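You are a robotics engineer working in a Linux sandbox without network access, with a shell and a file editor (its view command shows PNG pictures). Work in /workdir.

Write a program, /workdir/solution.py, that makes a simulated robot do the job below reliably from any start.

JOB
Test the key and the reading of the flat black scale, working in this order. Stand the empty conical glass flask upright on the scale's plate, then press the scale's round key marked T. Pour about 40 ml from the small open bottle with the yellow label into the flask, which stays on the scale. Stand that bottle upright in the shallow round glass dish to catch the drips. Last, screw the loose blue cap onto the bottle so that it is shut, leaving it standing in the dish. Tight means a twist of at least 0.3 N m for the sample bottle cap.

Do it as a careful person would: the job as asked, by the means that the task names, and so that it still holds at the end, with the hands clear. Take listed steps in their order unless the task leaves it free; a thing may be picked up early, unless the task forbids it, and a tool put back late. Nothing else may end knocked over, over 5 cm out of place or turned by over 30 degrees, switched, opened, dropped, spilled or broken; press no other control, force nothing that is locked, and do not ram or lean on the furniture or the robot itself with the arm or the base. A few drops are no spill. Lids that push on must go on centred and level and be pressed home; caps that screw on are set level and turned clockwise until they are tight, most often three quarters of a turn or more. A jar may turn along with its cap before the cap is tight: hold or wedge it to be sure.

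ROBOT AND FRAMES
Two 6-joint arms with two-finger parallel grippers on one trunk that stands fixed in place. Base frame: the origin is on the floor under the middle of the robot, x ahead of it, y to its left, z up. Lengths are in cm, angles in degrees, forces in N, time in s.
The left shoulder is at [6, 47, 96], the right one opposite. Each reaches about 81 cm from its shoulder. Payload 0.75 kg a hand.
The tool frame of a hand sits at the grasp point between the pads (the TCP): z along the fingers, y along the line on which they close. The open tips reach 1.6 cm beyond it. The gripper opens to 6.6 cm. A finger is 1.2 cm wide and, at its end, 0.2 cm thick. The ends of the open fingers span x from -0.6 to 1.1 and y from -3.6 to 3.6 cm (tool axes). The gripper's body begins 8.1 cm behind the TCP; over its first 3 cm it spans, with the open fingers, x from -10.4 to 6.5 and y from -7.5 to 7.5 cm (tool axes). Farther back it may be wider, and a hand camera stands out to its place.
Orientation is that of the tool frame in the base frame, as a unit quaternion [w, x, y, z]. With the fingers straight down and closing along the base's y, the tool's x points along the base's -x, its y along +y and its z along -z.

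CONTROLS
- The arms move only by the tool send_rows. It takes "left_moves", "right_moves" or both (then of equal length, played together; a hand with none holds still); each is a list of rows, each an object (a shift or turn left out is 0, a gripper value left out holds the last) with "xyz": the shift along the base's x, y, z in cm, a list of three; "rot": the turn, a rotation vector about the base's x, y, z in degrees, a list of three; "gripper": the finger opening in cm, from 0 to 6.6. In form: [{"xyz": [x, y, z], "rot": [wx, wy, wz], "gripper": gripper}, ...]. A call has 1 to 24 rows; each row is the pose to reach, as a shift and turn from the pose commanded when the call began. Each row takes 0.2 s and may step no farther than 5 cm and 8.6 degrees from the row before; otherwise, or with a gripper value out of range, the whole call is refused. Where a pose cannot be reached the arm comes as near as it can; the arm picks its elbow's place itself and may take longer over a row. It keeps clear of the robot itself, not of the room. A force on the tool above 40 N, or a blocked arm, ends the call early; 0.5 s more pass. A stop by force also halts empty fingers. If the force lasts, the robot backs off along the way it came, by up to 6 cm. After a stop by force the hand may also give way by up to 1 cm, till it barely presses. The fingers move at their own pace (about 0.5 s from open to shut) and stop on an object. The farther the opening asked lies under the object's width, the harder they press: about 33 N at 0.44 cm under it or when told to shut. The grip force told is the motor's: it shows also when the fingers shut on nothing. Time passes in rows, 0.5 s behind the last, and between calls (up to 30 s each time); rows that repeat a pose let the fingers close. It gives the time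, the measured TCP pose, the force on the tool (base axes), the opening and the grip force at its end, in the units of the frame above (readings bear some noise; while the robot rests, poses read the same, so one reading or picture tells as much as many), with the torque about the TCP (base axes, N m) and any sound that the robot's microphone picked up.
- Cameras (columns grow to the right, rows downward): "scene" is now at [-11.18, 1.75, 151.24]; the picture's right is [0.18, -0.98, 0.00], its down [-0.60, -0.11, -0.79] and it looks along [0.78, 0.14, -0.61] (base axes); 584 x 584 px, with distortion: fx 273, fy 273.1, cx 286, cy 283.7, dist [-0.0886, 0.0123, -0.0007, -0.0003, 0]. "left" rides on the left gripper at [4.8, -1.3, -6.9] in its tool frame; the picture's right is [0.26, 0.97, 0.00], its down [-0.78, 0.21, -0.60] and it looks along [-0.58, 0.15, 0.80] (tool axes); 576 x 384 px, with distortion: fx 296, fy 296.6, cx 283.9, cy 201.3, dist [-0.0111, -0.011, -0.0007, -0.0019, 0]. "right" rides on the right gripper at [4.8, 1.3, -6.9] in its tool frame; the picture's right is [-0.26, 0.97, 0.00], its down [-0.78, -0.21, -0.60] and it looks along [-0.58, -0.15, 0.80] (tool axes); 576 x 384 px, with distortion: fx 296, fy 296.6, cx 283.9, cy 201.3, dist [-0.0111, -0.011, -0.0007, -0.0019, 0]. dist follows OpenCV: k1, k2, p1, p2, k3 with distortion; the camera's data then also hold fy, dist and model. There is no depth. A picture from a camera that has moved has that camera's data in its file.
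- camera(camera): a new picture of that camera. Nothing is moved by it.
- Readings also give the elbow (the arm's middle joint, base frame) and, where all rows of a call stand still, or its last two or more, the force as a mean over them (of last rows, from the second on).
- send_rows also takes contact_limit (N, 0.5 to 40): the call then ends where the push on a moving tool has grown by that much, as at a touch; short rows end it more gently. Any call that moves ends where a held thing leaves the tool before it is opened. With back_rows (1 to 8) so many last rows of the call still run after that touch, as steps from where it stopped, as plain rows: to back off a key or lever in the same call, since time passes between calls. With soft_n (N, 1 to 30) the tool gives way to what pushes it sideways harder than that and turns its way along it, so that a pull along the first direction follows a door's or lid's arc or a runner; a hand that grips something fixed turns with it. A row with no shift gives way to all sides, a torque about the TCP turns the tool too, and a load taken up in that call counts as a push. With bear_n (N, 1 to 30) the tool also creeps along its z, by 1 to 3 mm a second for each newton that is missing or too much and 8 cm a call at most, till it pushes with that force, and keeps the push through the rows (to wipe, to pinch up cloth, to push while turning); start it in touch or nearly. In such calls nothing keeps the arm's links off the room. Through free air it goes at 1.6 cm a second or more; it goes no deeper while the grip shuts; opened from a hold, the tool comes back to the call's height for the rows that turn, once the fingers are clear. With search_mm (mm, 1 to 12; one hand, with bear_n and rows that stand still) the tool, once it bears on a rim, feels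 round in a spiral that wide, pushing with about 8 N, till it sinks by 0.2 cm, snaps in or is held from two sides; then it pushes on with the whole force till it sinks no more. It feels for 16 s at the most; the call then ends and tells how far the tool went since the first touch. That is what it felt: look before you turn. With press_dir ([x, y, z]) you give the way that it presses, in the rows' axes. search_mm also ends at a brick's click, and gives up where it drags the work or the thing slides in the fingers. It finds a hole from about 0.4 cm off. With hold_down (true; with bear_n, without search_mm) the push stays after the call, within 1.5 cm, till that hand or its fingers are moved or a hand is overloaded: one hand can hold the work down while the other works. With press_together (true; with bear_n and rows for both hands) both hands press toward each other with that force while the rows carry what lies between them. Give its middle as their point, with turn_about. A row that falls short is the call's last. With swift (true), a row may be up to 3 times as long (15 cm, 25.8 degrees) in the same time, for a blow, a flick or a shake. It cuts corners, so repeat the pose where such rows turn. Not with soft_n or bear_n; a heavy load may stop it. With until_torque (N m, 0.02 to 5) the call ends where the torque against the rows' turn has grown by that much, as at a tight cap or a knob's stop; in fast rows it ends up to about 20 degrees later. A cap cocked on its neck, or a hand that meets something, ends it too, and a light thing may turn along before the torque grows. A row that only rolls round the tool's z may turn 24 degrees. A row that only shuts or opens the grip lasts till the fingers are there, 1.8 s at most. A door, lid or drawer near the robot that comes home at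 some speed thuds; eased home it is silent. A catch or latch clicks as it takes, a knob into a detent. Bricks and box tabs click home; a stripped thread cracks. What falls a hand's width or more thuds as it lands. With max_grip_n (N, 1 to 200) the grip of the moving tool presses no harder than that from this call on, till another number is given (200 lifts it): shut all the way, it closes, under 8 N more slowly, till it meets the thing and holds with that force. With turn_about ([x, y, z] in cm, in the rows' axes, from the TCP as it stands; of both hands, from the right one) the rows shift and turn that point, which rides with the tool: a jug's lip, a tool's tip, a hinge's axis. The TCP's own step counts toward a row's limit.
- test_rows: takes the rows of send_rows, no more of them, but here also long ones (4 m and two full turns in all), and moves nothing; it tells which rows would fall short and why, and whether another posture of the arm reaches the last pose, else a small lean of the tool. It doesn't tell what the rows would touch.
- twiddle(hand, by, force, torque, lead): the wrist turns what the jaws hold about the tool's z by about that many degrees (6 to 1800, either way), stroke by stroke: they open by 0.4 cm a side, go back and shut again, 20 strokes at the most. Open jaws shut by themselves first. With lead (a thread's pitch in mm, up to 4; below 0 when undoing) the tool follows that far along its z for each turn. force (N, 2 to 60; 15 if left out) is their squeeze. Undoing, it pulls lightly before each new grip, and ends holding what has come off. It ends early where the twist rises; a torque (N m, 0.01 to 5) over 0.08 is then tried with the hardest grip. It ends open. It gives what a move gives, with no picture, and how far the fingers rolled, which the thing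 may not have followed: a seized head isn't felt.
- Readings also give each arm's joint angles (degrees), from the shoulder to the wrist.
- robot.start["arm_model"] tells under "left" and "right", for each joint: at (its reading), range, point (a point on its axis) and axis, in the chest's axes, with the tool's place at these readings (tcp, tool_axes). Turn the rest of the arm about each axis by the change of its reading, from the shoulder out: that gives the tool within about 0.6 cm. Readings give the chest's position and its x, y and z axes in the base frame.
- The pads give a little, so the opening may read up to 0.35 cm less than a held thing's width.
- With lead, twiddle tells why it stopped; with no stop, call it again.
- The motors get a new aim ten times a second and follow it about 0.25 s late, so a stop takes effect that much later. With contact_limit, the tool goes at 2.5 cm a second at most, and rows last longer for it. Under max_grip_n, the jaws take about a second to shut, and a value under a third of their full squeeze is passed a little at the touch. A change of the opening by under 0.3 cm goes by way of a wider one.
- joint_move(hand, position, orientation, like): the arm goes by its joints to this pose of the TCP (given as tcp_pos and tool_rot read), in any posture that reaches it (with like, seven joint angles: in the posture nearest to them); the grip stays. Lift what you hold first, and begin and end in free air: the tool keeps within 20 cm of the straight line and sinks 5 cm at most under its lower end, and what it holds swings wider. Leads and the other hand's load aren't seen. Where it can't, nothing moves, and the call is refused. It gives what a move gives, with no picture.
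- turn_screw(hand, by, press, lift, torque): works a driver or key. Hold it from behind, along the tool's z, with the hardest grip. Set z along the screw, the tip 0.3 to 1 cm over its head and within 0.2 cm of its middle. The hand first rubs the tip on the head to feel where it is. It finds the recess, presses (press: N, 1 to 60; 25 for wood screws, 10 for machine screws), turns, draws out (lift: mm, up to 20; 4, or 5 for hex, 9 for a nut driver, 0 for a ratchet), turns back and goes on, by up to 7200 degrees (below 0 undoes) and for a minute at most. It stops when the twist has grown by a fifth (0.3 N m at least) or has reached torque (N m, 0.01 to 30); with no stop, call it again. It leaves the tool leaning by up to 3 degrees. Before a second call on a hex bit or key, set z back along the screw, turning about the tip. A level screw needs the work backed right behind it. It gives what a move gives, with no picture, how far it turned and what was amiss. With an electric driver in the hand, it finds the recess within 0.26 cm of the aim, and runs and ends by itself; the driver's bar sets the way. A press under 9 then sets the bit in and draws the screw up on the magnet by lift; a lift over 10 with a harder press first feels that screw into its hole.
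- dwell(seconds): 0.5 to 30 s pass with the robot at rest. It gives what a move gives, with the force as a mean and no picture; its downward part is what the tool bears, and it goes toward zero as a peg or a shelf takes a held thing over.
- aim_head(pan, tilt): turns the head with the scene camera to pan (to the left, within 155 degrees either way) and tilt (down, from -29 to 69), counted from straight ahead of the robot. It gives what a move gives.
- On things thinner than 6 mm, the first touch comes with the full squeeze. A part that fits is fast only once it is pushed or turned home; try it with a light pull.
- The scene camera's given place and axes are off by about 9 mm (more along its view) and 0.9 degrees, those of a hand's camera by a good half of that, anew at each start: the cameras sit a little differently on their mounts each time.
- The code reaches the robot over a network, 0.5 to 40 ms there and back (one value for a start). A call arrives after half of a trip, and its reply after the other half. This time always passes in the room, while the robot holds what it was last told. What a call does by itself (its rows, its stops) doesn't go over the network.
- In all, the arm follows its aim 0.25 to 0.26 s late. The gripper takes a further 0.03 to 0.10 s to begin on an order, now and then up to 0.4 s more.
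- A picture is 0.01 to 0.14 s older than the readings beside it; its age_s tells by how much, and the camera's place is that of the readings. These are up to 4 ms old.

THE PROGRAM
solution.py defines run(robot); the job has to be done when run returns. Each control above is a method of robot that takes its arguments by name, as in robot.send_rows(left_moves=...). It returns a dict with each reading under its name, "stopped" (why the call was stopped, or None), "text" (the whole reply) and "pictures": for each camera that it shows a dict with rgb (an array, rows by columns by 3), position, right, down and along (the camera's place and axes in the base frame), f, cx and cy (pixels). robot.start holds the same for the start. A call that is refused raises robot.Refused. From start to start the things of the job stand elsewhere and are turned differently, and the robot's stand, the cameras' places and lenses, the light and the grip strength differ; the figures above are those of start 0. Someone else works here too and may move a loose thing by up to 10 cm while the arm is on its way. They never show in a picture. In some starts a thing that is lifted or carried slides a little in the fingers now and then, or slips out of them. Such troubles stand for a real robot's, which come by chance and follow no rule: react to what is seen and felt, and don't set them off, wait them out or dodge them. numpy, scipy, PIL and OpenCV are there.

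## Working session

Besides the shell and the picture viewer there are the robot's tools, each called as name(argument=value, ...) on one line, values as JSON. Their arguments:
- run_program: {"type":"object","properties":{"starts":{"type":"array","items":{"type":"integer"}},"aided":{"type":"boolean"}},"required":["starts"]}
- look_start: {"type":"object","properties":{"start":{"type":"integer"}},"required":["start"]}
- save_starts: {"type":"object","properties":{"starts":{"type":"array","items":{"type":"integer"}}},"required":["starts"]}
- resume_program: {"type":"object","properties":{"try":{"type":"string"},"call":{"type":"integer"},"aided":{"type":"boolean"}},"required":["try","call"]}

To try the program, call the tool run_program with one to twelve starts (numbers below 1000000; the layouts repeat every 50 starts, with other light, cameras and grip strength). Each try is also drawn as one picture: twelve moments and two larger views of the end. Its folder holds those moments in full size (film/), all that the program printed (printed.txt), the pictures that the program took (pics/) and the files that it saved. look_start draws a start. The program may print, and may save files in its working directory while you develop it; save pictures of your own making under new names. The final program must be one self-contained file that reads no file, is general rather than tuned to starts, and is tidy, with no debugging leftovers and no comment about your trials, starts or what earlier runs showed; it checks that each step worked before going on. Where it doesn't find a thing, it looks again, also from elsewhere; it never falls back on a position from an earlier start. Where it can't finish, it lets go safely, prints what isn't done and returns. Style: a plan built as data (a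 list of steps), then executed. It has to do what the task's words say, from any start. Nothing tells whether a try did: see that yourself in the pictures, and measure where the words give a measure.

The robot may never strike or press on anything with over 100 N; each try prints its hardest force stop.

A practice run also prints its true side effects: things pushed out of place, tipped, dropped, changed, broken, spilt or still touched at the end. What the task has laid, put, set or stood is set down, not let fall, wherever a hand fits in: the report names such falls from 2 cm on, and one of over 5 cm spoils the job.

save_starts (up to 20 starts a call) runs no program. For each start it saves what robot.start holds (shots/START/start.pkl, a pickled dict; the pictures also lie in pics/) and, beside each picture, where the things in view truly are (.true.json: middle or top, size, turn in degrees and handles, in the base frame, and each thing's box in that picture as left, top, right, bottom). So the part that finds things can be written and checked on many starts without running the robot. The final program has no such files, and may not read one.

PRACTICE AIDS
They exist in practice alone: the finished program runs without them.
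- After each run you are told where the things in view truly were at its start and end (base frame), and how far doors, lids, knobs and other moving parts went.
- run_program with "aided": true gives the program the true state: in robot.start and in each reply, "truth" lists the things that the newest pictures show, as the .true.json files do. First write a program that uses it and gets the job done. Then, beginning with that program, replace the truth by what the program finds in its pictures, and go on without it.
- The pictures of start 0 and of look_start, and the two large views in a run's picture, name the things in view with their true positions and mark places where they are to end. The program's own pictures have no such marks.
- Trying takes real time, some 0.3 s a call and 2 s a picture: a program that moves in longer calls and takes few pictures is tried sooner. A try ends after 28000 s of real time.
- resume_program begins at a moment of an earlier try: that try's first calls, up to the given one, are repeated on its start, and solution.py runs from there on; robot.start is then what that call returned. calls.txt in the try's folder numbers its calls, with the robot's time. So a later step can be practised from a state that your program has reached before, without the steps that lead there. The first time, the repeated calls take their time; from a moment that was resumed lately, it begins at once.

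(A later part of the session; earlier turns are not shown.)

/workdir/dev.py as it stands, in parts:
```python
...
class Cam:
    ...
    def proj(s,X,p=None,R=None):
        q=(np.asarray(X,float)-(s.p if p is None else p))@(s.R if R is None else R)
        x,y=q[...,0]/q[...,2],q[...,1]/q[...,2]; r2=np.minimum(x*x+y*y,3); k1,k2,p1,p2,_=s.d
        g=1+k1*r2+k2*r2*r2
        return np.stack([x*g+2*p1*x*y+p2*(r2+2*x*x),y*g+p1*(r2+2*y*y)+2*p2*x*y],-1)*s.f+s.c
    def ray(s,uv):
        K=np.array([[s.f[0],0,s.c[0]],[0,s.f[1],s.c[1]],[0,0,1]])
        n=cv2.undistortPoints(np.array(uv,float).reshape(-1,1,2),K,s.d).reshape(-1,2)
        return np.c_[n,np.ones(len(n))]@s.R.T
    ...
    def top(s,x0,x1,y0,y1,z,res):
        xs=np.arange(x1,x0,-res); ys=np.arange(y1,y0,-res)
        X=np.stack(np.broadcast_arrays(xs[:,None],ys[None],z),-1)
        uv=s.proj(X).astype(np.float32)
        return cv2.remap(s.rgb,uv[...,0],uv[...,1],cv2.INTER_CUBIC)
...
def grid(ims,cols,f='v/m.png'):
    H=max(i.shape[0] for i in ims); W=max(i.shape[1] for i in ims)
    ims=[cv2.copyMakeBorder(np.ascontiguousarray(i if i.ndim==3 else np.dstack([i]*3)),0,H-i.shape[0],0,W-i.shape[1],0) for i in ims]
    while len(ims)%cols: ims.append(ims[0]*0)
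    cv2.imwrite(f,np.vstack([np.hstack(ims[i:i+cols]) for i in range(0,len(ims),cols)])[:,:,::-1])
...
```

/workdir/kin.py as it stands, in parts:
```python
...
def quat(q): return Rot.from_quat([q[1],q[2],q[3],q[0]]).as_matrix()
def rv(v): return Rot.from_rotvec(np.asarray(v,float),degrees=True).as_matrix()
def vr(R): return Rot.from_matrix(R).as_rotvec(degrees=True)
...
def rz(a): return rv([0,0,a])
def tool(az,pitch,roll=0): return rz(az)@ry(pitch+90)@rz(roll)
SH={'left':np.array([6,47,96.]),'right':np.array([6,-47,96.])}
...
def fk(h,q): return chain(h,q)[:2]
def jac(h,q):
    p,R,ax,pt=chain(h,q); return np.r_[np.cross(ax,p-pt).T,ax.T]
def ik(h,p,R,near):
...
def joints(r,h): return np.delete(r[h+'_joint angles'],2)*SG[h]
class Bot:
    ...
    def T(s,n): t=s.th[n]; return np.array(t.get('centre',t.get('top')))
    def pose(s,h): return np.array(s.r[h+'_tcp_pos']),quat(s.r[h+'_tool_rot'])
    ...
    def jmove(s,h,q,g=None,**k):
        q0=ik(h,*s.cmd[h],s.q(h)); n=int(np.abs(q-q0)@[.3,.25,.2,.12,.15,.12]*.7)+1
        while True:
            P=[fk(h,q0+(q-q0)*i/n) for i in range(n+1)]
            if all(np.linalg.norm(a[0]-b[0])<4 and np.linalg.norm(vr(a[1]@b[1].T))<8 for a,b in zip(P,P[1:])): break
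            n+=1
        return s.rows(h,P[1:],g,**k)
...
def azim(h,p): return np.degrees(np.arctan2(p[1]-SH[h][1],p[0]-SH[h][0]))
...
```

```bash
cd /workdir; ls -l --time-style=full-iso runs/005*/log.pkl runs/005*/solution.py; head -16 runs/005_start0/printed.txt | cut -c1-230; python3 - <<'E'
from kin import *
L=pickle.load(open('runs/005_start3/log.pkl','rb'))
for i,e in enumerate(L):
    if 'cmd' in e and (i<24 or 52<i<68):
        h,c=e['cmd']; r=e['r']; q=joints(r,h); p,R=fk(h,q)
        qc=ik(h,*c,q)
        print(i,h,len(e['args'][h+'_moves']),r['clock'],q,q-qc,'fk',p-r[h+'_tcp_pos'],vr(R@quat(r[h+'_tool_rot']).T),[v[:70] for k,v in r.items() if 'reach' in k])
E
```

```text
-rw-r--r-- 1 agent agent 12849379 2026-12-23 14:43:26.427592929 +0000 runs/005_start0/log.pkl
-rw-r--r-- 1 agent agent     5990 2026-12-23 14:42:23.460886479 +0000 runs/005_start0/solution.py
-rw-r--r-- 1 agent agent 12863919 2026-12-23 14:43:24.623592863 +0000 runs/005_start12/log.pkl
-rw-r--r-- 1 agent agent     5990 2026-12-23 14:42:22.006993615 +0000 runs/005_start12/solution.py
-rw-r--r-- 1 agent agent 22352458 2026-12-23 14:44:20.931594921 +0000 runs/005_start3/log.pkl
-rw-r--r-- 1 agent agent     5990 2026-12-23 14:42:23.962659349 +0000 runs/005_start3/solution.py
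 t 6.7 right p [ 36.27 -11.1  111.45] lag [-0.   -0.04 -0.55] [-0.36  0.46 -0.36] F [-17.2, -20.7, -18.0] M [0.24, -0.06, -0.02] open 6.59 0.2
 t 8.6 right p [ 38.9   -8.01 111.36] lag [ 0.05 -0.01 -0.64] [-0.86  0.63  0.14] F [-7.1, -9.7, -4.0] M [-0.26, 0.33, 0.1] open 6.59 0.0
 t 10.5 right p [ 38.95  -7.93 111.34] lag [ 0.1   0.07 -0.66] [-0.37  0.85 -0.36] F [-11.4, -15.0, -11.3] M [0.21, -0.14, 0.02] open 6.59 0.0
 t 13.5 right p [ 41.08  -5.34 107.83] lag [ 0.3   0.37 -2.17] [-1.78  1.78  0.22] F [17.5, 20.2, 10.6] M [-0.24, 0.32, 0.03] open 6.59 0.0
 t 16.2 right p [ 43.25  -2.61 111.09] lag [-0.11  0.04 -0.91] [-1.15  0.43  0.13] F [-9.2, -9.0, -4.6] M [-0.4, 0.15, 0.02] open 6.59 0.1
 t 18.9 right p [ 45.93   0.55 111.16] lag [-0.    0.14 -0.84] [-1.24  0.79  0.08] F [-5.2, -6.7, 0.2] M [-0.3, 0.3, 0.12] open 6.59 0.1
 t 22.2 right p [ 46.38   0.85 109.32] lag [ 0.45  0.44 -2.68] [-2.53  2.   -0.16] F [15.3, 16.8, 4.3] M [-0.39, 0.18, 0.05] open 6.59 0.1
 t 28.7 right p [ 43.71  -2.   109.9 ] lag [ 0.35  0.65 -2.1 ] [-1.91  1.62  0.01] F [11.7, 13.2, -0.7] M [0.22, -0.14, 0.35] open 6.59 0.1
 t 35.4 right p [ 44.5   -1.11 111.04] lag [-0.15  0.01 -0.96] [-0.72  0.9  -0.02] F [-12.9, -16.0, -10.6] M [0.37, -0.23, 0.06] open 6.59 0.0
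 t 40.6 right p [ 40.14  -6.35 111.3 ] lag [ 0.    0.12 -0.7 ] [-0.37  0.6  -0.44] F [-19.3, -21.2, -18.3] M [0.24, -0.34, -0.13] open 6.59 0.0
 t 43.3 right p [ 43.63  -2.18 109.41] lag [ 0.27  0.47 -2.59] [-2.07  2.37 -0.34] F [15.7, 19.6, 7.9] M [-0.31, 0.24, 0.0] open 6.59 0.1
 t 45.7 right p [ 45.89   0.3  110.94] lag [-0.04 -0.11 -1.06] [-1.27  1.65 -0.57] F [-17.2, -22.8, -12.1] M [-0.25, 0.38, -0.07] open 6.59 0.1
EXTRA {'right hand out of reach, approached as far as the arm can': "row 8 (row 8: the arm can't take that pose from this posture; short by 0.7 cm and 2.0 degrees)"}
 t 53.3 right p [ 50.95   2.97 119.85] lag [5.02 2.56 7.85] [ 18.11 -14.87 -10.64] F [12.0, 13.0, -8.1] M [0.05, -0.01, -0.39] open 6.59 0.1
EXTRA {'right hand out of reach, approached as far as the arm can': 'row 7 (row 7: the arm is stretched; short by 0.8 cm and 3.0 degrees)'}
EXTRA {'right hand out of reach, approached as far as the arm can': 'row 8 (row 8: the arm is stretched; short by 0.7 cm and 2.0 degrees)'}
1 right 24 5.4 [ 48.6  18.8  50.1   0.1 111.7  -2.8] [-0.24 -0.3   1.17  0.1  -0.27  0.02] fk [ 0.01 -0.    0.02] [-0.04  0.   -0.  ] []
2 right 4 6.7 [ 56.8  25.6  42.7   0.1 112.4  -3.2] [-0.18  0.08  0.71  0.1  -0.09  0.09] fk [ 0.05  0.02 -0.02] [ 0.01 -0.02  0.04] []
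4 right 7 8.6 [57.4 23.  50.3 -1.2 99.4 35.2] [-0.01  2.27 -0.05 -0.16  0.43 -0.5 ] fk [-0.    0.05 -0.02] [-0.02  0.07  0.1 ] []
6 right 7 10.7 [ 57.8  22.7  50.8  -2.   98.8 -18.4] [-0.03  1.83  0.67  0.07 -0.4   0.24] fk [-0.03  0.03 -0.02] [0.05 0.04 0.1 ] []
8 right 13 13.8 [59.3  9.9 76.1 -6.3 72.1 14.4] [-0.12  2.13 -0.03 -0.1   0.24 -0.32] fk [ 0.04 -0.02 -0.03] [-0.11  0.03 -0.09] []
10 right 9 16.3 [55.5 13.2 67.1  4.3 71.3 70.2] [ 0.3   0.03  0.74 -0.6   0.44 -0.12] fk [-0.01  0.    0.02] [0.01 0.04 0.04] []
12 right 10 18.8 [ 54.3  15.7  66.8   9.1  59.9 144.7] [ 0.24  0.35 -0.27 -0.52  1.26 -0.37] fk [ 0.01 -0.05  0.03] [ 0.07 -0.11  0.  ] []
14 right 11 21.6 [ 55.7   6.9  94.2  11.3  17.6 147.4] [-0.05  2.28 -0.73 -1.33  1.74  1.16] fk [-0.02  0.03  0.  ] [ 0.05 -0.    0.05] []
16 right 24 27.0 [ 54.   -0.2 111.3 123.4  13.3  34.2] [ 0.12  1.76 -0.44 -3.45 -0.87  3.29] fk [-0.01 -0.01 -0.04] [-0.06 -0.07 -0.1 ] []
17 right 3 28.1 [ 53.9  -1.  113.5 138.4  13.   19.2] [ 0.26  1.78 -0.34 -2.73 -0.95  2.71] fk [ 0.   -0.02 -0.09] [-0.06 -0.07 -0.05] []
19 right 24 33.5 [56.1  4.2 90.4 21.  35.5 86.9] [-0.05  0.02  0.8  -0.68 -0.02  0.81] fk [ 0.05 -0.02 -0.06] [-0.03  0.01 -0.06] []
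20 right 4 34.8 [56.6  5.4 86.2  1.1 39.5 98.4] [ 0.04  0.06  0.64 -0.67  0.38  0.72] fk [ 0.02  0.02 -0.01] [-0.01 -0.03  0.02] []
22 right 21 39.6 [ 55.9  16.1  59.1   3.   90.6 -11.1] [ 0.17 -0.06  1.01 -0.01 -0.44  0.15] fk [ 0.01  0.   -0.03] [ 0.03 -0.04  0.09] []
53 right 4 75.8 [ 36.4  -2.   76.9 -89.   69.3 -32.8] [ 36.4   17.47 -13.68 -89.   -39.59 -32.8 ] fk [-0.01 -0.05 -0.  ] [ 0.05 -0.02 -0.02] []
54 left 19 80.2 [-51.    5.3  72.6   0.1 103.1  -5.4] [0.17 0.09 0.61 0.1  0.3  0.11] fk [ 0.03 -0.02 -0.01] [-0.    0.04 -0.04] []
56 left 7 82.1 [-50.5   3.9  76.4  -1.6  91.8  38.4] [-0.06  1.77 -0.09 -0.12  0.31  0.04] fk [-0.02  0.05  0.01] [-0.01  0.01  0.05] []
58 left 10 84.7 [-51.8   3.7  76.7   1.5  91.6 -38.8] [ 0.2   1.55  0.23 -0.15  0.08  0.56] fk [0.   0.01 0.03] [-0.04  0.09  0.04] []
60 left 11 87.4 [-51.6  -6.6  95.2   0.6  68.5  -1.4] [-0.16  1.8  -0.22  0.02  0.51 -0.04] fk [-0.05  0.02 -0.02] [ 0.07  0.1  -0.06] []
62 left 11 90.2 [-49.8  -3.4  88.5  -3.4  66.3  86.5] [-0.04  0.09  0.74  0.    0.38 -0.28] fk [ 0.03  0.03 -0.06] [ 0.15  0.07 -0.  ] []
64 left 10 92.8 [-50.5  -1.4  89.2  -2.   53.  162.9] [-0.01  0.23 -0.24  0.06  0.76 -0.3 ] fk [-0.02 -0.02  0.04] [-0.04 -0.06 -0.08] []
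66 left 24 98.1 [-46.7  -5.  103.7  78.1   3.4  86.2] [-0.23  1.78 -0.21 -8.06  0.38  8.13] fk [0.02 0.03 0.03] [ 0.01 -0.07 -0.04] []
67 left 12 99.1 [-46.5  -5.2 104.6  76.4   1.   88.1] [ -2.05   4.16  -6.54 -53.87  22.58  52.59] fk [ 0.03 -0.   -0.06] [-0.01  0.13  0.1 ] ["row 2 (row 2: the arm can't take that pose from this posture; short by"]
```

```bash
cd /workdir; python3 - <<'E'
from dev import *
L=pickle.load(open('runs/005_start3/log.pkl','rb'))
ims=[e['r']['pictures']['right']['rgb'] for e in L if e['name']=='camera' and e['args']['camera']=='right'][:12]
grid([cv2.resize(i,None,fx=.7,fy=.7,interpolation=cv2.INTER_AREA) for i in ims],4)
E
```

```text
(no output)
```

View /workdir/v/m.png

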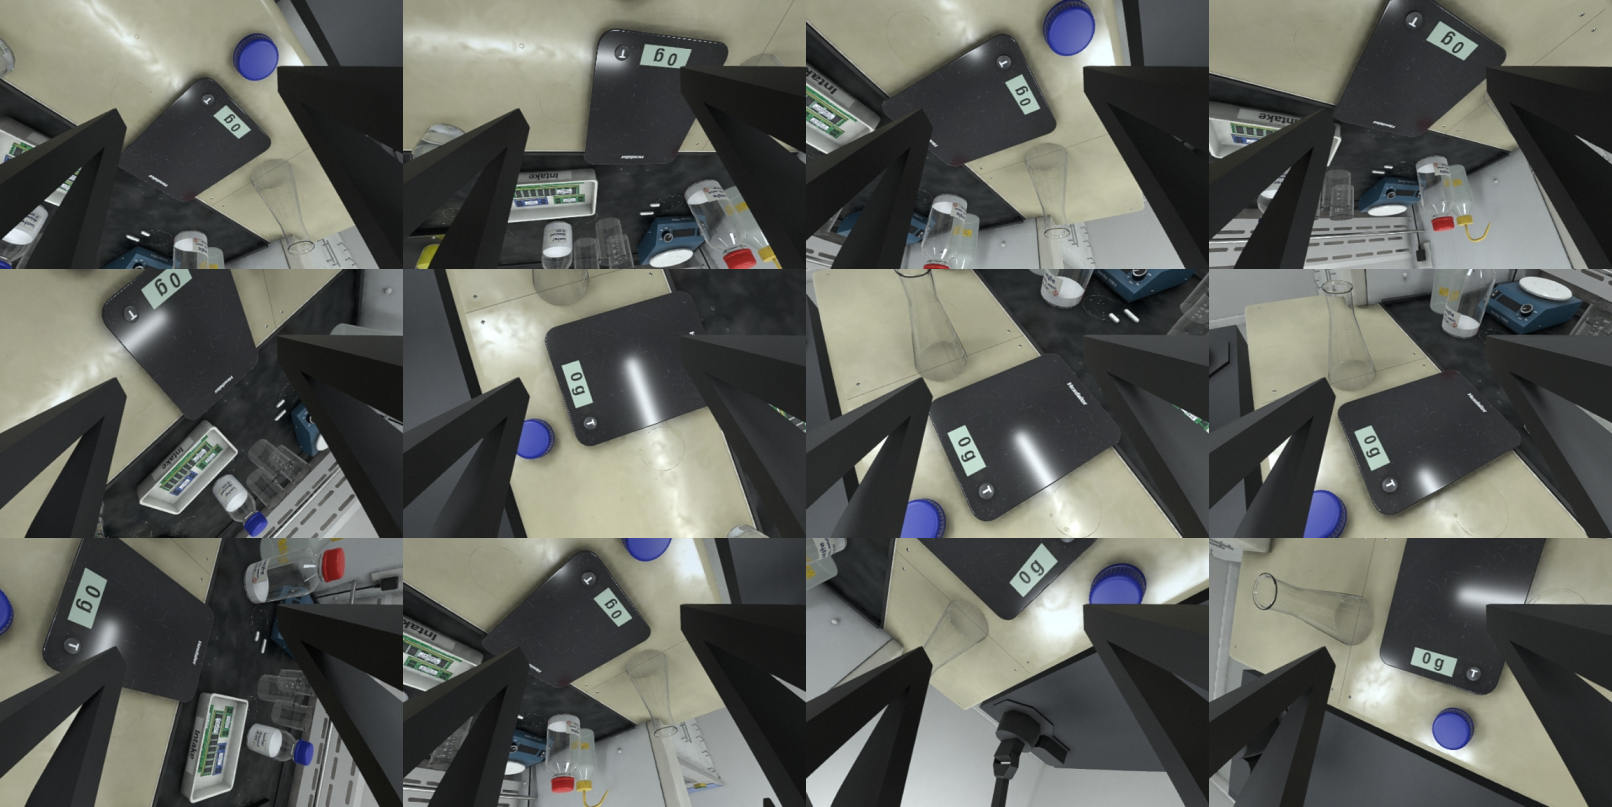

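```bash
cd /workdir; python3 - <<'E'
from dev import *
L=pickle.load(open('runs/005_start3/log.pkl','rb'))
C=[Cam(e['r']['pictures'][e['args']['camera']]) for e in L if e['name']=='camera']
ims=[]
for c in (C[0],C[7]):
    im=c.top(44-24,44+16,5-16,5+16,91.8,.05)
    for x in range(0,800,100): cv2.putText(im,str(16-x//20),(0,x+4),0,.4,(255,0,0)); im[x,20:,0][::4]=255
    for x in range(20,640,100): cv2.putText(im,str(16-x//20),(x,795),0,.4,(255,0,0)); im[:,x,0][::4]=255
    ims.append(im)
grid(ims,2)
E
```

```text
(no output)
```

View /workdir/v/m.png

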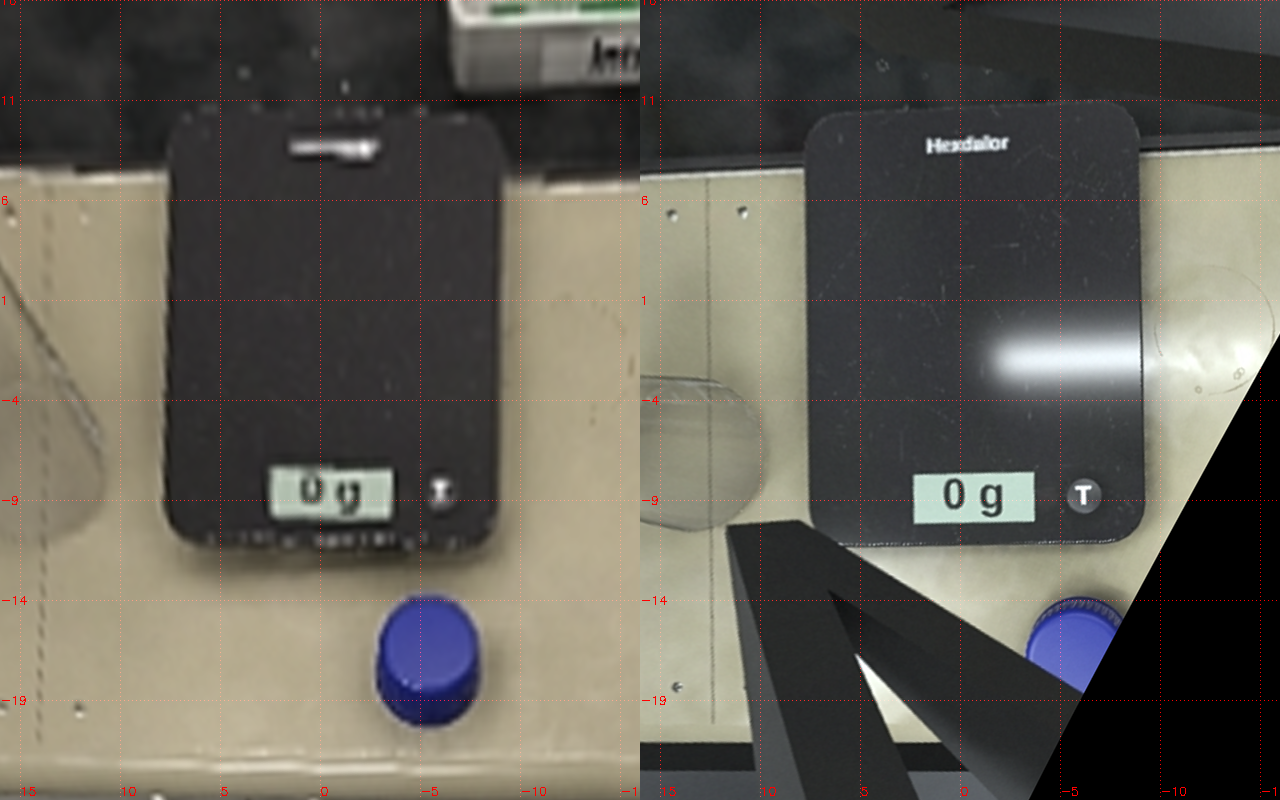

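```bash
cd /workdir; cat > pose_fit.py <<'E'
from dev import *
import kin
from scipy.ndimage import map_coordinates,gaussian_filter1d
def seg(a,b,n,N):
    a,b=np.array(a,float),np.array(b,float); X=np.linspace(a,b,n); return np.c_[X,np.tile((b-a)/np.linalg.norm(b-a),(n,1)),np.tile(N,(n,1))]
G0=np.array([3.05,1.22,-8.6,9.5,9.2,.4,-8.5,8.5,11,0.0])
def model(c,S,G):
    dw,dh,dx,bx,lx,th,tx,sw,sl,dz=G; z=91.8; e=c-np.r_[S,0]; zd=z+dz
    E=[seg([dx+dh,-dw+.4,zd],[dx+dh,dw-.4,zd],10,[-1,0,0]),seg([dx-dh,-dw+.4,zd],[dx-dh,dw-.4,zd],10,[1,0,0]),
       seg([dx-.8,dw,zd],[dx+.8,dw,zd],5,[0,-1,0]),seg([dx-.8,-dw,zd],[dx+.8,-dw,zd],5,[0,1,0])]
    for s in(1,-1):
        zz=z-th*(s*e[1]>8.5); E.append(seg([-8.5,s*sw,zz],[5,s*sw,zz],20,[0,s,0]))
        E.append(seg([bx,s*13,90],[bx,s*38,90],20,[-1,0,0]))
    zz=z-th*(e[0]<-11); E.append(seg([-sl,-6,zz],[-sl,6,zz],16,[-1,0,0]))
    E=np.vstack(E); E[:,:2]+=S
    return E,np.array([[lx,0,z],[tx,-5.5,92.1]])+np.r_[S,0]
def search(g,bad,cam,p,R,E,W):
    uv=cam.proj(E[:,:3],p,R); t=cam.proj(E[:,:3]+.05*E[:,3:6],p,R)-uv; t/=np.linalg.norm(t,axis=1)[:,None]
    n=np.c_[-t[:,1],t[:,0]]; n*=np.sign(((cam.proj(E[:,:3]+.05*E[:,6:],p,R)-uv)*n).sum(1))[:,None]
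    s=np.arange(-W-2,W+2.01,.25); P=uv[:,None]+n[:,None]*s[None,:,None]
    pr=np.mean([map_coordinates(g,[P[...,1]+k*t[:,1:],P[...,0]+k*t[:,:1]],order=1) for k in(-1,0,1)],0)
    bd=map_coordinates(bad,[P[...,1],P[...,0]],order=0,cval=1).any(1)
    d=gaussian_filter1d(pr,3,order=1,axis=1)*4; k=d[:,8:-8].argmax(1)+8; i=np.arange(len(k))
    off=s[k]+.25*np.clip((d[i,k-1]-d[i,k+1])/(2*(d[i,k-1]-2*d[i,k]+d[i,k+1])-1e-9),-1,1)
    ok=~bd&(d[i,k]>10)&(((E[:,:3]-p)@R[:,2])>3)
    return uv+n*off[:,None],n,ok
def blob(g,bad,cam,p,R,X,hw):
    a=np.arange(-hw[0],hw[0],.05); b=np.arange(-hw[1],hw[1],.05); P=np.stack(np.broadcast_arrays(a[:,None],b[None],0.),-1)+X
    uv=cam.proj(P,p,R)
    if map_coordinates(bad,[uv[...,1],uv[...,0]],order=0,cval=1).any(): return None
    v=map_coordinates(g,[uv[...,1],uv[...,0]],order=1); m=np.median(v)
    if v.max()-m<60 or max(v[0].max(),v[-1].max(),v[:,0].max(),v[:,-1].max())>m+.35*(v.max()-m): return None
    w=np.clip(v-m-.35*(v.max()-m),0,None); return cam.proj((P*w[...,None]).sum((0,1))/w.sum(),p,R)
def fit(cam,bad,S,G=G0):
    g=cam.rgb.mean(2); f=cv2.GaussianBlur(cam.rgb.astype(float),(0,0),1)
    u0=cam.proj(np.r_[S+[-8.6,0],91.8]); m=((f[...,1]-f[...,0]>10)&(f[...,1]>130)&(f[...,2]>f[...,0]-8)).astype(np.uint8)
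    cs=[cv2.convexHull(c) for c in cv2.findContours(m,0,1)[0]]; cs=[c for c in cs if cv2.contourArea(c)>60]
    ce=[np.array([M['m10'],M['m01']])/M['m00'] for M in map(cv2.moments,cs)]; ce=[c for c in ce if np.linalg.norm(c-u0)<45]
    if not ce: return None
    c=min(ce,key=lambda c:np.linalg.norm(c-u0)); a,b=cam.ray([c,u0]); x=np.r_[0,0,0,np.degrees(np.cross(a,b)/np.linalg.norm(a)/np.linalg.norm(b))]
    E,B=model(cam.p,S,G); pose=lambda x:(cam.p+x[:3],rv(x[3:])@cam.R)
    for W in(14,8,4,2,2):
        t,n,ok=search(g,bad,cam,*pose(x),E,W)
        bl=[blob(g,bad,cam,*pose(x),X,hw) if W<5 else None for X,hw in zip(B,[(1.1,3),(.8,.8)])]
        def res(x,G=G):
            E,B=model(cam.p,S,G)
            return np.r_[((cam.proj(E[ok,:3],*pose(x))-t[ok])*n[ok]).sum(1),np.ravel([2*(cam.proj(X,*pose(x))-u) for X,u in zip(B,bl) if u is not None]),x*[.3,.3,.3,.05,.05,.05]]
        o=least_squares(res,x,loss='cauchy',f_scale=max(.4,W/6)); x=o.x
    return dict(x=x,res=res,n=ok.sum(),bl=[u is not None for u in bl],rms=np.median(abs(o.fun)),sd=np.sqrt(np.diag(np.linalg.inv(o.jac.T@o.jac)))*.3,cam=cam,pose=pose)
def load(run,h):
    L=pickle.load(open(glob.glob(f'runs/{run}/log.pkl')[0],'rb'))
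    S=np.array([t for t in L[0]['r']['truth'] if 'pan' in t['name']][0]['top'][:2])-[1.8,0]
    es=[e for e in L if e['name']=='camera' and e['args']['camera']==h]
    cams=[Cam(e['r']['pictures'][h]) for e in es]
    bad=cv2.dilate((np.percentile([c.rgb.max(2) for c in cams],90,axis=0)<90).astype(np.uint8),np.ones((7,7)))
    out=[]
    for e,c in zip(es,cams):
        f=fit(c,bad,S)
        if f and f['n']>50 and f['rms']<.5: f['q']=kin.joints(e['state'],h); f['state']=e['state']; out.append(f)
    return out
if __name__=='__main__':
    A=[]
    for run,h in[('005_start0','right'),('005_start3','right'),('005_start12','right'),('005_start3','left')]:
        print(run,h); F=load(run,h); A+=F
        for f in F:
            p=np.array(f['state'][h+'_tcp_pos']); R=quat(f['state'][h+'_tool_rot']); c=f['cam']; x=f['x']
            dp=c.p+x[:3]+rv(x[3:])@(p-c.p)-p
            print(f['q'].round(),'dTCP',dp,'rot',x[3:],'tool',x[3:]@R,f['n'],np.array(f['bl'])*1,round(f['rms'],2),f['sd'][:3].max().round(2))
    G=G0.copy()
    for it in range(3):
        Js=[];rs=[]
        for f in A:
            o=least_squares(f['res'],f['x'],loss='cauchy',f_scale=.4,args=(G,)); x=f['x']=o.x; r=f['res'](x,G); w=1/np.sqrt(1+(r/.4)**2)
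            Jx=np.array([(f['res'](x+d,G)-r)/1e-4 for d in np.eye(6)*1e-4]).T*w[:,None]; Jg=np.array([(f['res'](x,G+d)-r)/1e-4 for d in np.eye(len(G))*1e-4]).T*w[:,None]
            Pm=np.eye(len(r))-Jx@np.linalg.pinv(Jx); Js.append(Pm@Jg); rs.append(Pm@(r*w))
        J=np.vstack(Js); J[:,7]=0; G-=np.linalg.lstsq(J,np.concatenate(rs),rcond=1e-6)[0]; print(np.round(G,3).tolist(),np.median(abs(np.concatenate(rs))))
E
time python3 pose_fit.py
```

```text
005_start0 right
[ 50.  29.  38.   0. 114.  -3.] dTCP [-0.02  1.14 -0.47] rot [-2.26 -3.06 -0.21] tool [ 3.81 -0.05  0.25] 111 [1 0] 0.11 0.08
[ 50.  31.  34.  -1. 106.  35.] dTCP [ 0.11 -0.1   0.32] rot [-2.06 -1.77  0.13] tool [ 2.39 -1.17 -0.55] 69 [1 1] 0.17 0.11
[ 50.  32.  34.  -2. 106. -19.] dTCP [-0.15  0.99 -0.28] rot [-2.16 -2.93 -0.42] tool [ 3.54  0.94 -0.14] 108 [0 0] 0.1 0.07
[52. 24. 56. -5. 78. 13.] dTCP [ 0.07 -0.14  0.42] rot [-1.8  -1.92  0.97] tool [ 2.04 -0.38 -1.89] 74 [1 1] 0.17 0.06
[48. 29. 42.  4. 80. 71.] dTCP [ 0.24 -0.03  0.31] rot [-2.48 -1.32  0.43] tool [ 1.69 -1.67 -1.56] 75 [1 0] 0.1 0.05
[ 48.  32.  41.   8.  69. 147.] dTCP [ 0.22 -0.27  0.08] rot [-1.75 -0.98  0.76] tool [-0.47 -1.27 -1.67] 84 [0 1] 0.1 0.16
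[ 49.  19.  78.   8.  21. 150.] dTCP [-0.11  0.09  0.04] rot [-2.14 -0.88  1.96] tool [ 1.12 -0.82 -2.69] 94 [0 1] 0.1 0.08
[ 47.  10. 100. 133.  11.  25.] dTCP [-0.42  0.28  0.14] rot [-1.85 -1.04  2.61] tool [ 2.33 -0.16 -2.42] 106 [1 1] 0.17 0.06
[50. 18. 69.  2. 44. 98.] dTCP [ 0.04 -0.01  0.34] rot [-2.48 -0.97  0.91] tool [ 1.15 -1.05 -2.34] 88 [1 0] 0.11 0.05
[ 49.  32.  34.   3. 100. -10.] dTCP [-0.12  0.94 -0.25] rot [-2.28 -2.89 -0.54] tool [ 3.67  0.52 -0.37] 98 [0 0] 0.06 0.06
[ 48.  32.  41.   5.  81. -88.] dTCP [ 0.14 -0.35  0.  ] rot [-0.77 -1.52  0.84] tool [ 0.36  1.09 -1.52] 86 [0 1] 0.12 0.08
[  53.   33.   40.  -10.   70. -144.] dTCP [ 0.1  -0.18  0.33] rot [-1.43 -1.04  0.91] tool [-0.8   0.24 -1.8 ] 87 [0 1] 0.12 0.1
005_start3 right
[ 57.  26.  43.   0. 112.  -3.] dTCP [ 0.35  0.79 -0.49] rot [3.11 0.55 0.86] tool [-2.03 -2.42 -0.89] 97 [1 1] 0.08 0.06
[57. 23. 50. -1. 99. 35.] dTCP [ 0.5  0.6 -0.3] rot [2.95 0.21 0.79] tool [-2.89 -0.87 -0.5 ] 79 [1 0] 0.14 0.06
[ 58.  23.  51.  -2.  99. -18.] dTCP [ 0.17  1.08 -0.18] rot [2.99 0.69 0.72] tool [-1.47 -2.77 -0.35] 96 [0 1] 0.09 0.05
[59. 10. 76. -6. 72. 14.] dTCP [0.5  0.81 0.26] rot [2.91 0.65 0.91] tool [-2.64 -1.64  0.15] 93 [1 1] 0.09 0.05
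[56. 13. 67.  4. 71. 70.] dTCP [ 0.65  0.13 -0.01] rot [2.76 0.14 0.26] tool [-2.62  0.81  0.42] 89 [1 1] 0.09 0.05
[ 54.  16.  67.   9.  60. 145.] dTCP [-0.19 -0.24 -0.47] rot [ 2.65 -0.09 -0.02] tool [-0.19  2.57  0.61] 95 [0 1] 0.09 0.09
[ 56.   7.  94.  11.  18. 147.] dTCP [ 0.2  -0.14 -0.26] rot [ 2.61 -0.04 -0.77] tool [-0.84  2.12  1.5 ] 109 [1 1] 0.12 0.04
[ 54.  -1. 114. 138.  13.  19.] dTCP [ 0.54 -0.59 -1.3 ] rot [-0.83  1.73 -1.82] tool [-0.92 -1.95  1.53] 102 [1 1] 0.14 0.04
[57.  5. 86.  1. 40. 98.] dTCP [ 0.59 -0.17  0.07] rot [2.97 0.31 0.03] tool [-2.09  1.63  1.38] 90 [1 1] 0.09 0.04
[ 56.  16.  59.   3.  91. -11.] dTCP [0.31 1.03 0.07] rot [3.13 0.61 0.55] tool [-1.85 -2.66 -0.1 ] 92 [0 1] 0.09 0.07
[ 55.  15.  66.   5.  71. -90.] dTCP [-0.77  1.03  0.14] rot [2.77 0.44 0.03] tool [ 2.04 -1.81  0.68] 84 [0 0] 0.1 0.07
[  60.   16.   67.  -11.   60. -142.] dTCP [-0.99  0.19 -0.68] rot [3.1  0.27 0.24] tool [2.59 1.17 1.3 ] 75 [0 1] 0.1 0.16
005_start12 right
005_start3 left
[-51.   5.  73.   0. 103.  -5.] dTCP [-0.53 -0.14  0.37] rot [0.21 1.26 1.13] tool [ 0.78  1.04 -1.12] 70 [1 0] 0.09 0.11
[-50.   4.  76.  -2.  92.  38.] dTCP [-0.21  1.21  0.88] rot [-0.3   2.73  0.46] tool [ 2.66 -0.22 -0.82] 84 [0 0] 0.17 0.1
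[-52.  -7.  95.   1.  68.  -1.] dTCP [-0.48  0.91  0.36] rot [-0.67  2.06  0.27] tool [ 1.75  0.8  -1.04] 60 [1 0] 0.12 0.15
[-50.  -3.  88.  -3.  66.  86.] dTCP [0.12 1.58 0.1 ] rot [-0.87  3.14  0.09] tool [ 1.49 -2.44 -1.58] 80 [0 1] 0.15 0.12
[-50.  -1.  89.  -2.  53. 163.] dTCP [0.71 1.23 0.4 ] rot [-0.    3.22  0.57] tool [-0.86 -2.38 -2.06] 75 [0 1] 0.19 0.15
[ -23.   28.   41.  125. -105.  120.] dTCP [1.54 0.55 1.31] rot [-2.51  0.49  1.64] tool [ 2.95  0.54 -0.48] 81 [1 1] 0.14 0.18
[3.047, 1.225, -8.568, 9.651, 9.301, 0.271, -8.4, 8.5, 10.953, 0.122] 0.11037280685984281
[3.046, 1.226, -8.455, 9.794, 9.4, 0.263, -8.284, 8.5, 10.835, 0.139] 0.08248770258987545
[3.045, 1.227, -8.424, 9.833, 9.403, 0.255, -8.254, 8.5, 10.803, 0.148] 0.08260436739564343
real	0m6.653s
user	0m6.688s
sys	0m0.305s
```

```bash
cd /workdir; sed -i 's/^G0=.*/G0=np.array([3.045,1.227,-8.6,9.65,9.22,.26,-8.44,8.5,10.98,0.14])/' pose_fit.py; cat > errfit.py <<'E'
from pose_fit import *
import sys
def analyse(F,h):
    f=F[0]; p,R=np.array(f['state'][h+'_tcp_pos']),quat(f['state'][h+'_tool_rot']); mp=(f['cam'].p-p)@R; mR=R.T@f['cam'].R
    def xs(v,f,extra=0):
        p0,R0=kin.fk(h,f['q']); p,R=kin.fk(h,f['q']+v[:6]+extra)
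        return np.r_[p+R@(mp+v[6:9])-p0-R0@mp+v[12:15],vr(R@rv(v[9:12])@R0.T)]
    sd=np.r_[[3]*6,[.3]*3,[.35]*3,[.3]*3]
    n=len(F)
    def res(v):
        e=v[15:].reshape(n,6)
        return np.r_[np.concatenate([f['res'](xs(v,f,k))[:-6]*f['w'] for f,k in zip(F,e)])/.3,v[:15]/sd,(e/.2).ravel()]
    for f in F: f['w']=abs(f['res'](f['x'])[:-6])<.7
    o=least_squares(res,np.zeros(15+6*n),loss='soft_l1',max_nfev=15)
    v=o.x; print('joint',v[:6],'mount',v[6:9],v[9:12],'base',v[12:15],np.median(abs(o.fun)))
    for f,k in zip(F,v[15:].reshape(n,6)):
        r=f['state']; tq=kin.jac(h,f['q']).T@np.r_[np.array(r[h+'_wrist_force'])/100,r[h+'_torque']]
        print(f['q'].round(),'extra',k,'tq',tq.round(1))
if __name__=='__main__':
  for a in sys.argv[1:]:
    run,h=a.split(':'); print(a); analyse(load(run,h),h)
E
time python3 errfit.py 005_start0:right 005_start3:right
```

```text
005_start0:right
joint [ 0.29  0.07  0.06 -1.55  0.21 -0.49] mount [-0.03  0.25 -0.19] [ 1.08 -0.21 -0.51] base [0.07 0.17 0.27] 0.6273064273638805
[ 50.  29.  38.   0. 114.  -3.] extra [ 0.04  0.05 -0.1  -0.23 -0.16 -0.11] tq [-0.1  4.1  6.8  0.   5.1  0. ]
[ 50.  31.  34.  -1. 106.  35.] extra [-0.07 -0.05  0.01 -0.18  0.06 -0.03] tq [-0.3  0.6  2.5 -0.   2.9 -0.1]
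[ 50.  32.  34.  -2. 106. -19.] extra [ 0.04  0.08 -0.04 -0.11 -0.13 -0.03] tq [-0.5  2.6  4.5 -0.1  3.8 -0. ]
[52. 24. 56. -5. 78. 13.] extra [ 0.15 -0.18  0.04 -0.23  0.13 -0.21] tq [-0.2 -2.2 -7.1 -0.2 -5.3 -0. ]
[48. 29. 42.  4. 80. 71.] extra [ 0.   -0.06 -0.06 -0.15 -0.03 -0.08] tq [ 0.7  1.1  3.2  0.   3.1 -0.1]
[ 48.  32.  41.   8.  69. 147.] extra [-0.15  0.11  0.01 -0.08 -0.07  0.05] tq [-0.1 -1.   0.9 -0.   1.7 -0. ]
[ 49.  19.  78.   8.  21. 150.] extra [ 0.12  0.14 -0.03 -0.02 -0.03 -0.05] tq [-0.5  0.8 -4.6 -0.1 -2.5 -0.1]
[ 47.  10. 100. 133.  11.  25.] extra [ 0.29  0.08  0.06 -0.07  0.1  -0.03] tq [ 0.1  2.6 -2.5  0.1  0.6 -0.1]
[50. 18. 69.  2. 44. 98.] extra [ 0.14 -0.12 -0.04 -0.16  0.05 -0.18] tq [-0.2  2.8  6.7 -0.   3.9  0. ]
[ 49.  32.  34.   3. 100. -10.] extra [-0.03 -0.02  0.02 -0.15  0.03  0.01] tq [ 0.5  4.9  7.5 -0.1  6.   0.1]
[ 48.  32.  41.   5.  81. -88.] extra [-0.1   0.06  0.14 -0.08  0.15  0.06] tq [ 0.3 -0.9 -4.8  0.2 -4.8  0. ]
[  53.   33.   40.  -10.   70. -144.] extra [-0.15 -0.02  0.04 -0.04  0.09  0.12] tq [-1.   3.6  7.3  0.2  6.5  0.1]
005_start3:right
joint [ 0.16 -0.15 -0.19  1.21 -1.55  0.09] mount [-0.79 -0.18  0.47] [-0.44 -0.15  0.08] base [-0.11 -0.37 -0.15] 0.30107610373052063
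[ 57.  26.  43.   0. 112.  -3.] extra [-0.05 -0.07  0.04  0.17 -0.   -0.01] tq [ 0.1  3.2  6.4  0.1  4.6 -0. ]
[57. 23. 50. -1. 99. 35.] extra [ 0.11 -0.02 -0.01  0.08 -0.01 -0.12] tq [-0.  -1.7 -6.2  0.  -5.  -0. ]
[ 58.  23.  51.  -2.  99. -18.] extra [-0.04  0.   -0.03  0.19 -0.13  0.07] tq [ 0.2  1.  -2.   0.  -2.7  0. ]
[59. 10. 76. -6. 72. 14.] extra [-0.    0.01 -0.1   0.08  0.04 -0.26] tq [-0.4 -0.6 -5.8 -0.3 -4.   0. ]
[56. 13. 67.  4. 71. 70.] extra [ 0.03  0.04 -0.01 -0.02 -0.   -0.06] tq [ 1.3  1.8  5.5  0.2  4.1 -0.1]
[ 54.  16.  67.   9.  60. 145.] extra [ 0.07  0.03  0.01  0.05 -0.05 -0.17] tq [ 1.1 -0.5  1.8  0.1  2.  -0.1]
[ 56.   7.  94.  11.  18. 147.] extra [-0.01 -0.02 -0.04 -0.04 -0.24 -0.01] tq [-0.1  1.2 -3.9  0.  -1.9 -0.1]
[ 54.  -1. 114. 138.  13.  19.] extra [-0.02 -0.05  0.25 -0.18 -0.44 -0.1 ] tq [-0.1  2.4 -2.5  0.1  0.5 -0.1]
[57.  5. 86.  1. 40. 98.] extra [ 0.05 -0.01 -0.04  0.15 -0.01  0.02] tq [-0.5  1.2  5.4 -0.1  2.9  0. ]
[ 56.  16.  59.   3.  91. -11.] extra [-0.08  0.02 -0.07  0.22 -0.18  0.11] tq [ 0.5  2.4  6.4 -0.   4.4  0. ]
[ 55.  15.  66.   5.  71. -90.] extra [-0.02 -0.09 -0.07  0.14 -0.17  0.56] tq [-0.6 -1.4 -6.3 -0.1 -4.5 -0. ]
[  60.   16.   67.  -11.   60. -142.] extra [ 0.11  0.05 -0.04  0.13 -0.09  0.08] tq [ 0.1 -0.7  0.8  0.2  1.2  0.1]
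real	0m27.208s
user	0m26.294s
sys	0m0.392s
```

```bash
cd /workdir
cat > e2.py <<'E'
def main(b):
    h='right'
    p=np.array([50,-10,108.]); q=ik(h,p,tool(azim(h,p),40),b.q(h)); b.jmove(h,q)
    for d in [0,0,.2,.2,.2,.2,.4,.4,.4,.4,.4,.4,.1,.1,.1,-.2,-.2,-.2,-.2,-.4,-.4,-.4,-.4,-.4,-.4,-.1,-.1,-.1,0,3,0,-3,0]:
        q=q+d*np.array([1,-1,1,0,1,1]); b.jmove(h,q); r=b.r
        print(d,ik(h,*b.pose(h),q)-q,b.pose(h)[0],r[h+'_wrist_force'],r[h+'_torque'])
    print(b.robot.test_rows(right_moves=[{'xyz':[0,0,1]},{'xyz':[40,0,1]}])['text'])
    for d in (60,50,40,35,50,70):
        p=SH[h]+rz(20)@[d,0,12]; q=ik(h,p,tool(20,15),np.zeros(6)); b.jmove(h,q); print(q,b.q(h)-q,b.r['clock'])
E
cat kin.py e2.py > solution.py
```

```text
(no output)
```

run_program(starts=[37], aided=true)

```text
start 37: the program ran to its end; ended at 45 s after 41 calls; force stops 0; side effects: none; picture: runs/006_start37/film.png
truly, at the start (base frame, cm): conical flask middle [62.3, 24.2, 97.2], turned -123.0 degrees; bench scale pan top [65.8, 5.0, 91.8], turned -90.0 degrees; sample bottle middle [67.9, -17.8, 94.7], turned -14.0 degrees; glass dish middle [52.1, -19.6, 90.7], turned -24.0 degrees; hood light switch middle [65.9, 50.0, 130.0], turned to 14.0 degrees (shut -14.0, open 14.0); fan switch middle [65.9, 50.0, 137.0], turned to 14.0 degrees (shut -14.0, open 14.0)
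truly, at the end (base frame, cm): conical flask middle [62.3, 24.2, 97.2], turned -123.0 degrees; bench scale pan top [65.8, 5.0, 91.8], turned -90.0 degrees; sample bottle middle [67.9, -17.8, 94.7], turned -14.0 degrees; glass dish middle [52.1, -19.6, 90.7], turned -24.0 degrees; intake tray middle [84.5, -10.0, 91.6], turned -86.0 degrees; memory module middle [84.6, -10.2, 90.5], turned -87.0 degrees; laptop memory module middle [88.3, -13.5, 90.5], turned -84.0 degrees; bluish PTFE tubing middle [91.9, -38.5, 105.7]; slotted board rack middle [84.4, -39.7, 91.5], turned -116.0 degrees; blue ported cap middle [91.3, -40.0, 96.6], turned -90.0 degrees; laptop memory module middle [87.8, -5.5, 90.5], turned -86.0 degrees; luer collar middle [94.6, -40.4, 108.0], turned -150.0 degrees; feed bottle middle [91.3, -40.0, 95.0], turned -90.0 degrees; luer socket middle [95.1, -41.3, 108.1], turned -150.0 degrees; blue ported cap middle [91.6, -45.8, 97.6], turned -90.0 degrees; bluish PTFE tubing middle [95.6, -43.3, 104.7]
truly, parts that move: hood light switch turns from -14 (shut) to 14 (open) degrees: 14 at the start, 14 to 14 on the way, 14 at the end; fan switch turns from -14 (shut) to 14 (open) degrees: 14 at the start, 14 to 14 on the way, 14 at the end
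2  0.53] [ 46.1   -8.92 105.58] [7.9, 8.7, -0.9] [-0.05, -0.04, -0.02]
-0.2 [ 0.22  1.64  0.84  0.05 -0.06  0.44] [ 46.19  -9.01 105.61] [2.7, 2.4, -2.8] [-0.23, 0.26, -0.03]
-0.2 [ 0.24  1.41  1.02 -0.05  0.04  0.52] [ 46.34  -9.13 105.68] [-4.6, -3.8, -7.3] [-0.16, 0.04, -0.02]
-0.2 [ 0.13  1.21  0.89  0.37  0.32 -0.14] [ 46.55  -9.23 105.91] [-7.3, -6.1, -6.3] [-0.31, 0.19, -0.01]
-0.4 [0.23 0.86 0.91 0.08 0.15 0.27] [ 46.98  -9.3  106.29] [-7.9, -7.0, -5.3] [-0.14, 0.31, 0.02]
-0.4 [ 0.21  0.4   1.19  0.12 -0.03 -0.02] [ 47.38  -9.49 106.58] [-11.0, -7.9, -4.4] [-0.29, 0.25, 0.02]
-0.4 [0.26 0.03 1.01 0.22 0.26 0.24] [ 47.75  -9.59 107.03] [-13.0, -11.8, -3.7] [-0.15, 0.31, 0.02]
-0.4 [ 0.21 -0.01  1.05  0.42  0.15 -0.13] [ 48.24  -9.69 107.09] [-12.3, -9.5, -2.7] [-0.29, 0.24, -0.02]
-0.4 [ 0.27 -0.1   1.12  0.08  0.11  0.04] [ 48.7   -9.82 107.16] [-13.1, -10.6, -3.4] [-0.18, 0.34, 0.01]
-0.4 [ 0.28 -0.03  0.99 -0.3   0.12  0.34] [ 49.26  -9.95 107.2 ] [-12.3, -10.6, -4.1] [-0.26, 0.23, -0.02]
-0.1 [0.13 0.05 0.91 0.13 0.18 0.07] [ 49.44 -10.01 107.18] [-15.4, -10.5, -6.1] [-0.01, -0.06, -0.01]
-0.1 [ 0.1   0.12  0.86  0.37  0.28 -0.22] [ 49.55 -10.02 107.13] [-15.4, -11.1, -5.7] [-0.1, -0.02, 0.0]
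-0.1 [-0.01  0.14  0.75  0.68  0.32 -0.39] [ 49.72 -10.07 107.19] [-13.1, -9.5, -4.9] [-0.14, 0.02, 0.01]
0 [-0.02  0.12  0.81  0.68  0.13 -0.45] [ 49.75 -10.07 107.21] [-11.4, -7.7, -2.1] [-0.29, 0.24, -0.02]
3 [-0.13  2.2   0.2  -0.07 -0.76  0.04] [ 46.9   -8.97 105.72] [16.0, 14.1, 3.0] [0.24, -0.19, 0.05]
0 [-0.13  2.19  0.21 -0.   -0.66 -0.  ] [ 46.87  -8.98 105.7 ] [16.2, 13.2, 1.6] [0.18, -0.18, 0.01]
-3 [ 0.11 -0.04  1.18  0.71  0.03 -0.29] [ 49.57 -10.04 107.11] [-13.5, -10.3, -4.1] [-0.25, 0.15, -0.01]
0 [0.18 0.03 1.06 0.29 0.   0.14] [ 49.62 -10.01 107.14] [-14.0, -11.3, -4.7] [-0.26, 0.17, -0.02]
right hand would fall short: row 2 (row 2: the arm is stretched; short by 24.6 cm and 0.0 degrees; no clear posture reaches the last pose from here)
[20.   13.23 97.6   0.   -5.83  0.  ] [ 0.1  -0.03  0.4  -4.    0.03  4.  ] 33.7
[ 20.    -4.18 120.25   0.   -11.07   0.  ] [-0.1   1.98 -0.25 -1.7   0.27  1.7 ] 35.6
[ 20.   -23.44 138.53   0.   -10.09   0.  ] [-0.1   1.54 -0.33 -1.6  -0.11  1.7 ] 37.6
[ 20.   -34.88 146.07   0.    -6.19   0.  ] [-0.1   1.08  0.03 -4.   -0.21  4.  ] 39.0
[ 20.    -4.18 120.25   0.   -11.07   0.  ] [-0.   -0.32  1.15 -2.3   0.27  2.1 ] 41.5
[20.   32.43 67.09  0.    5.49  0.  ] [ 0.    0.07  1.31  0.5  -0.39 -0.4 ] 45.3
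```

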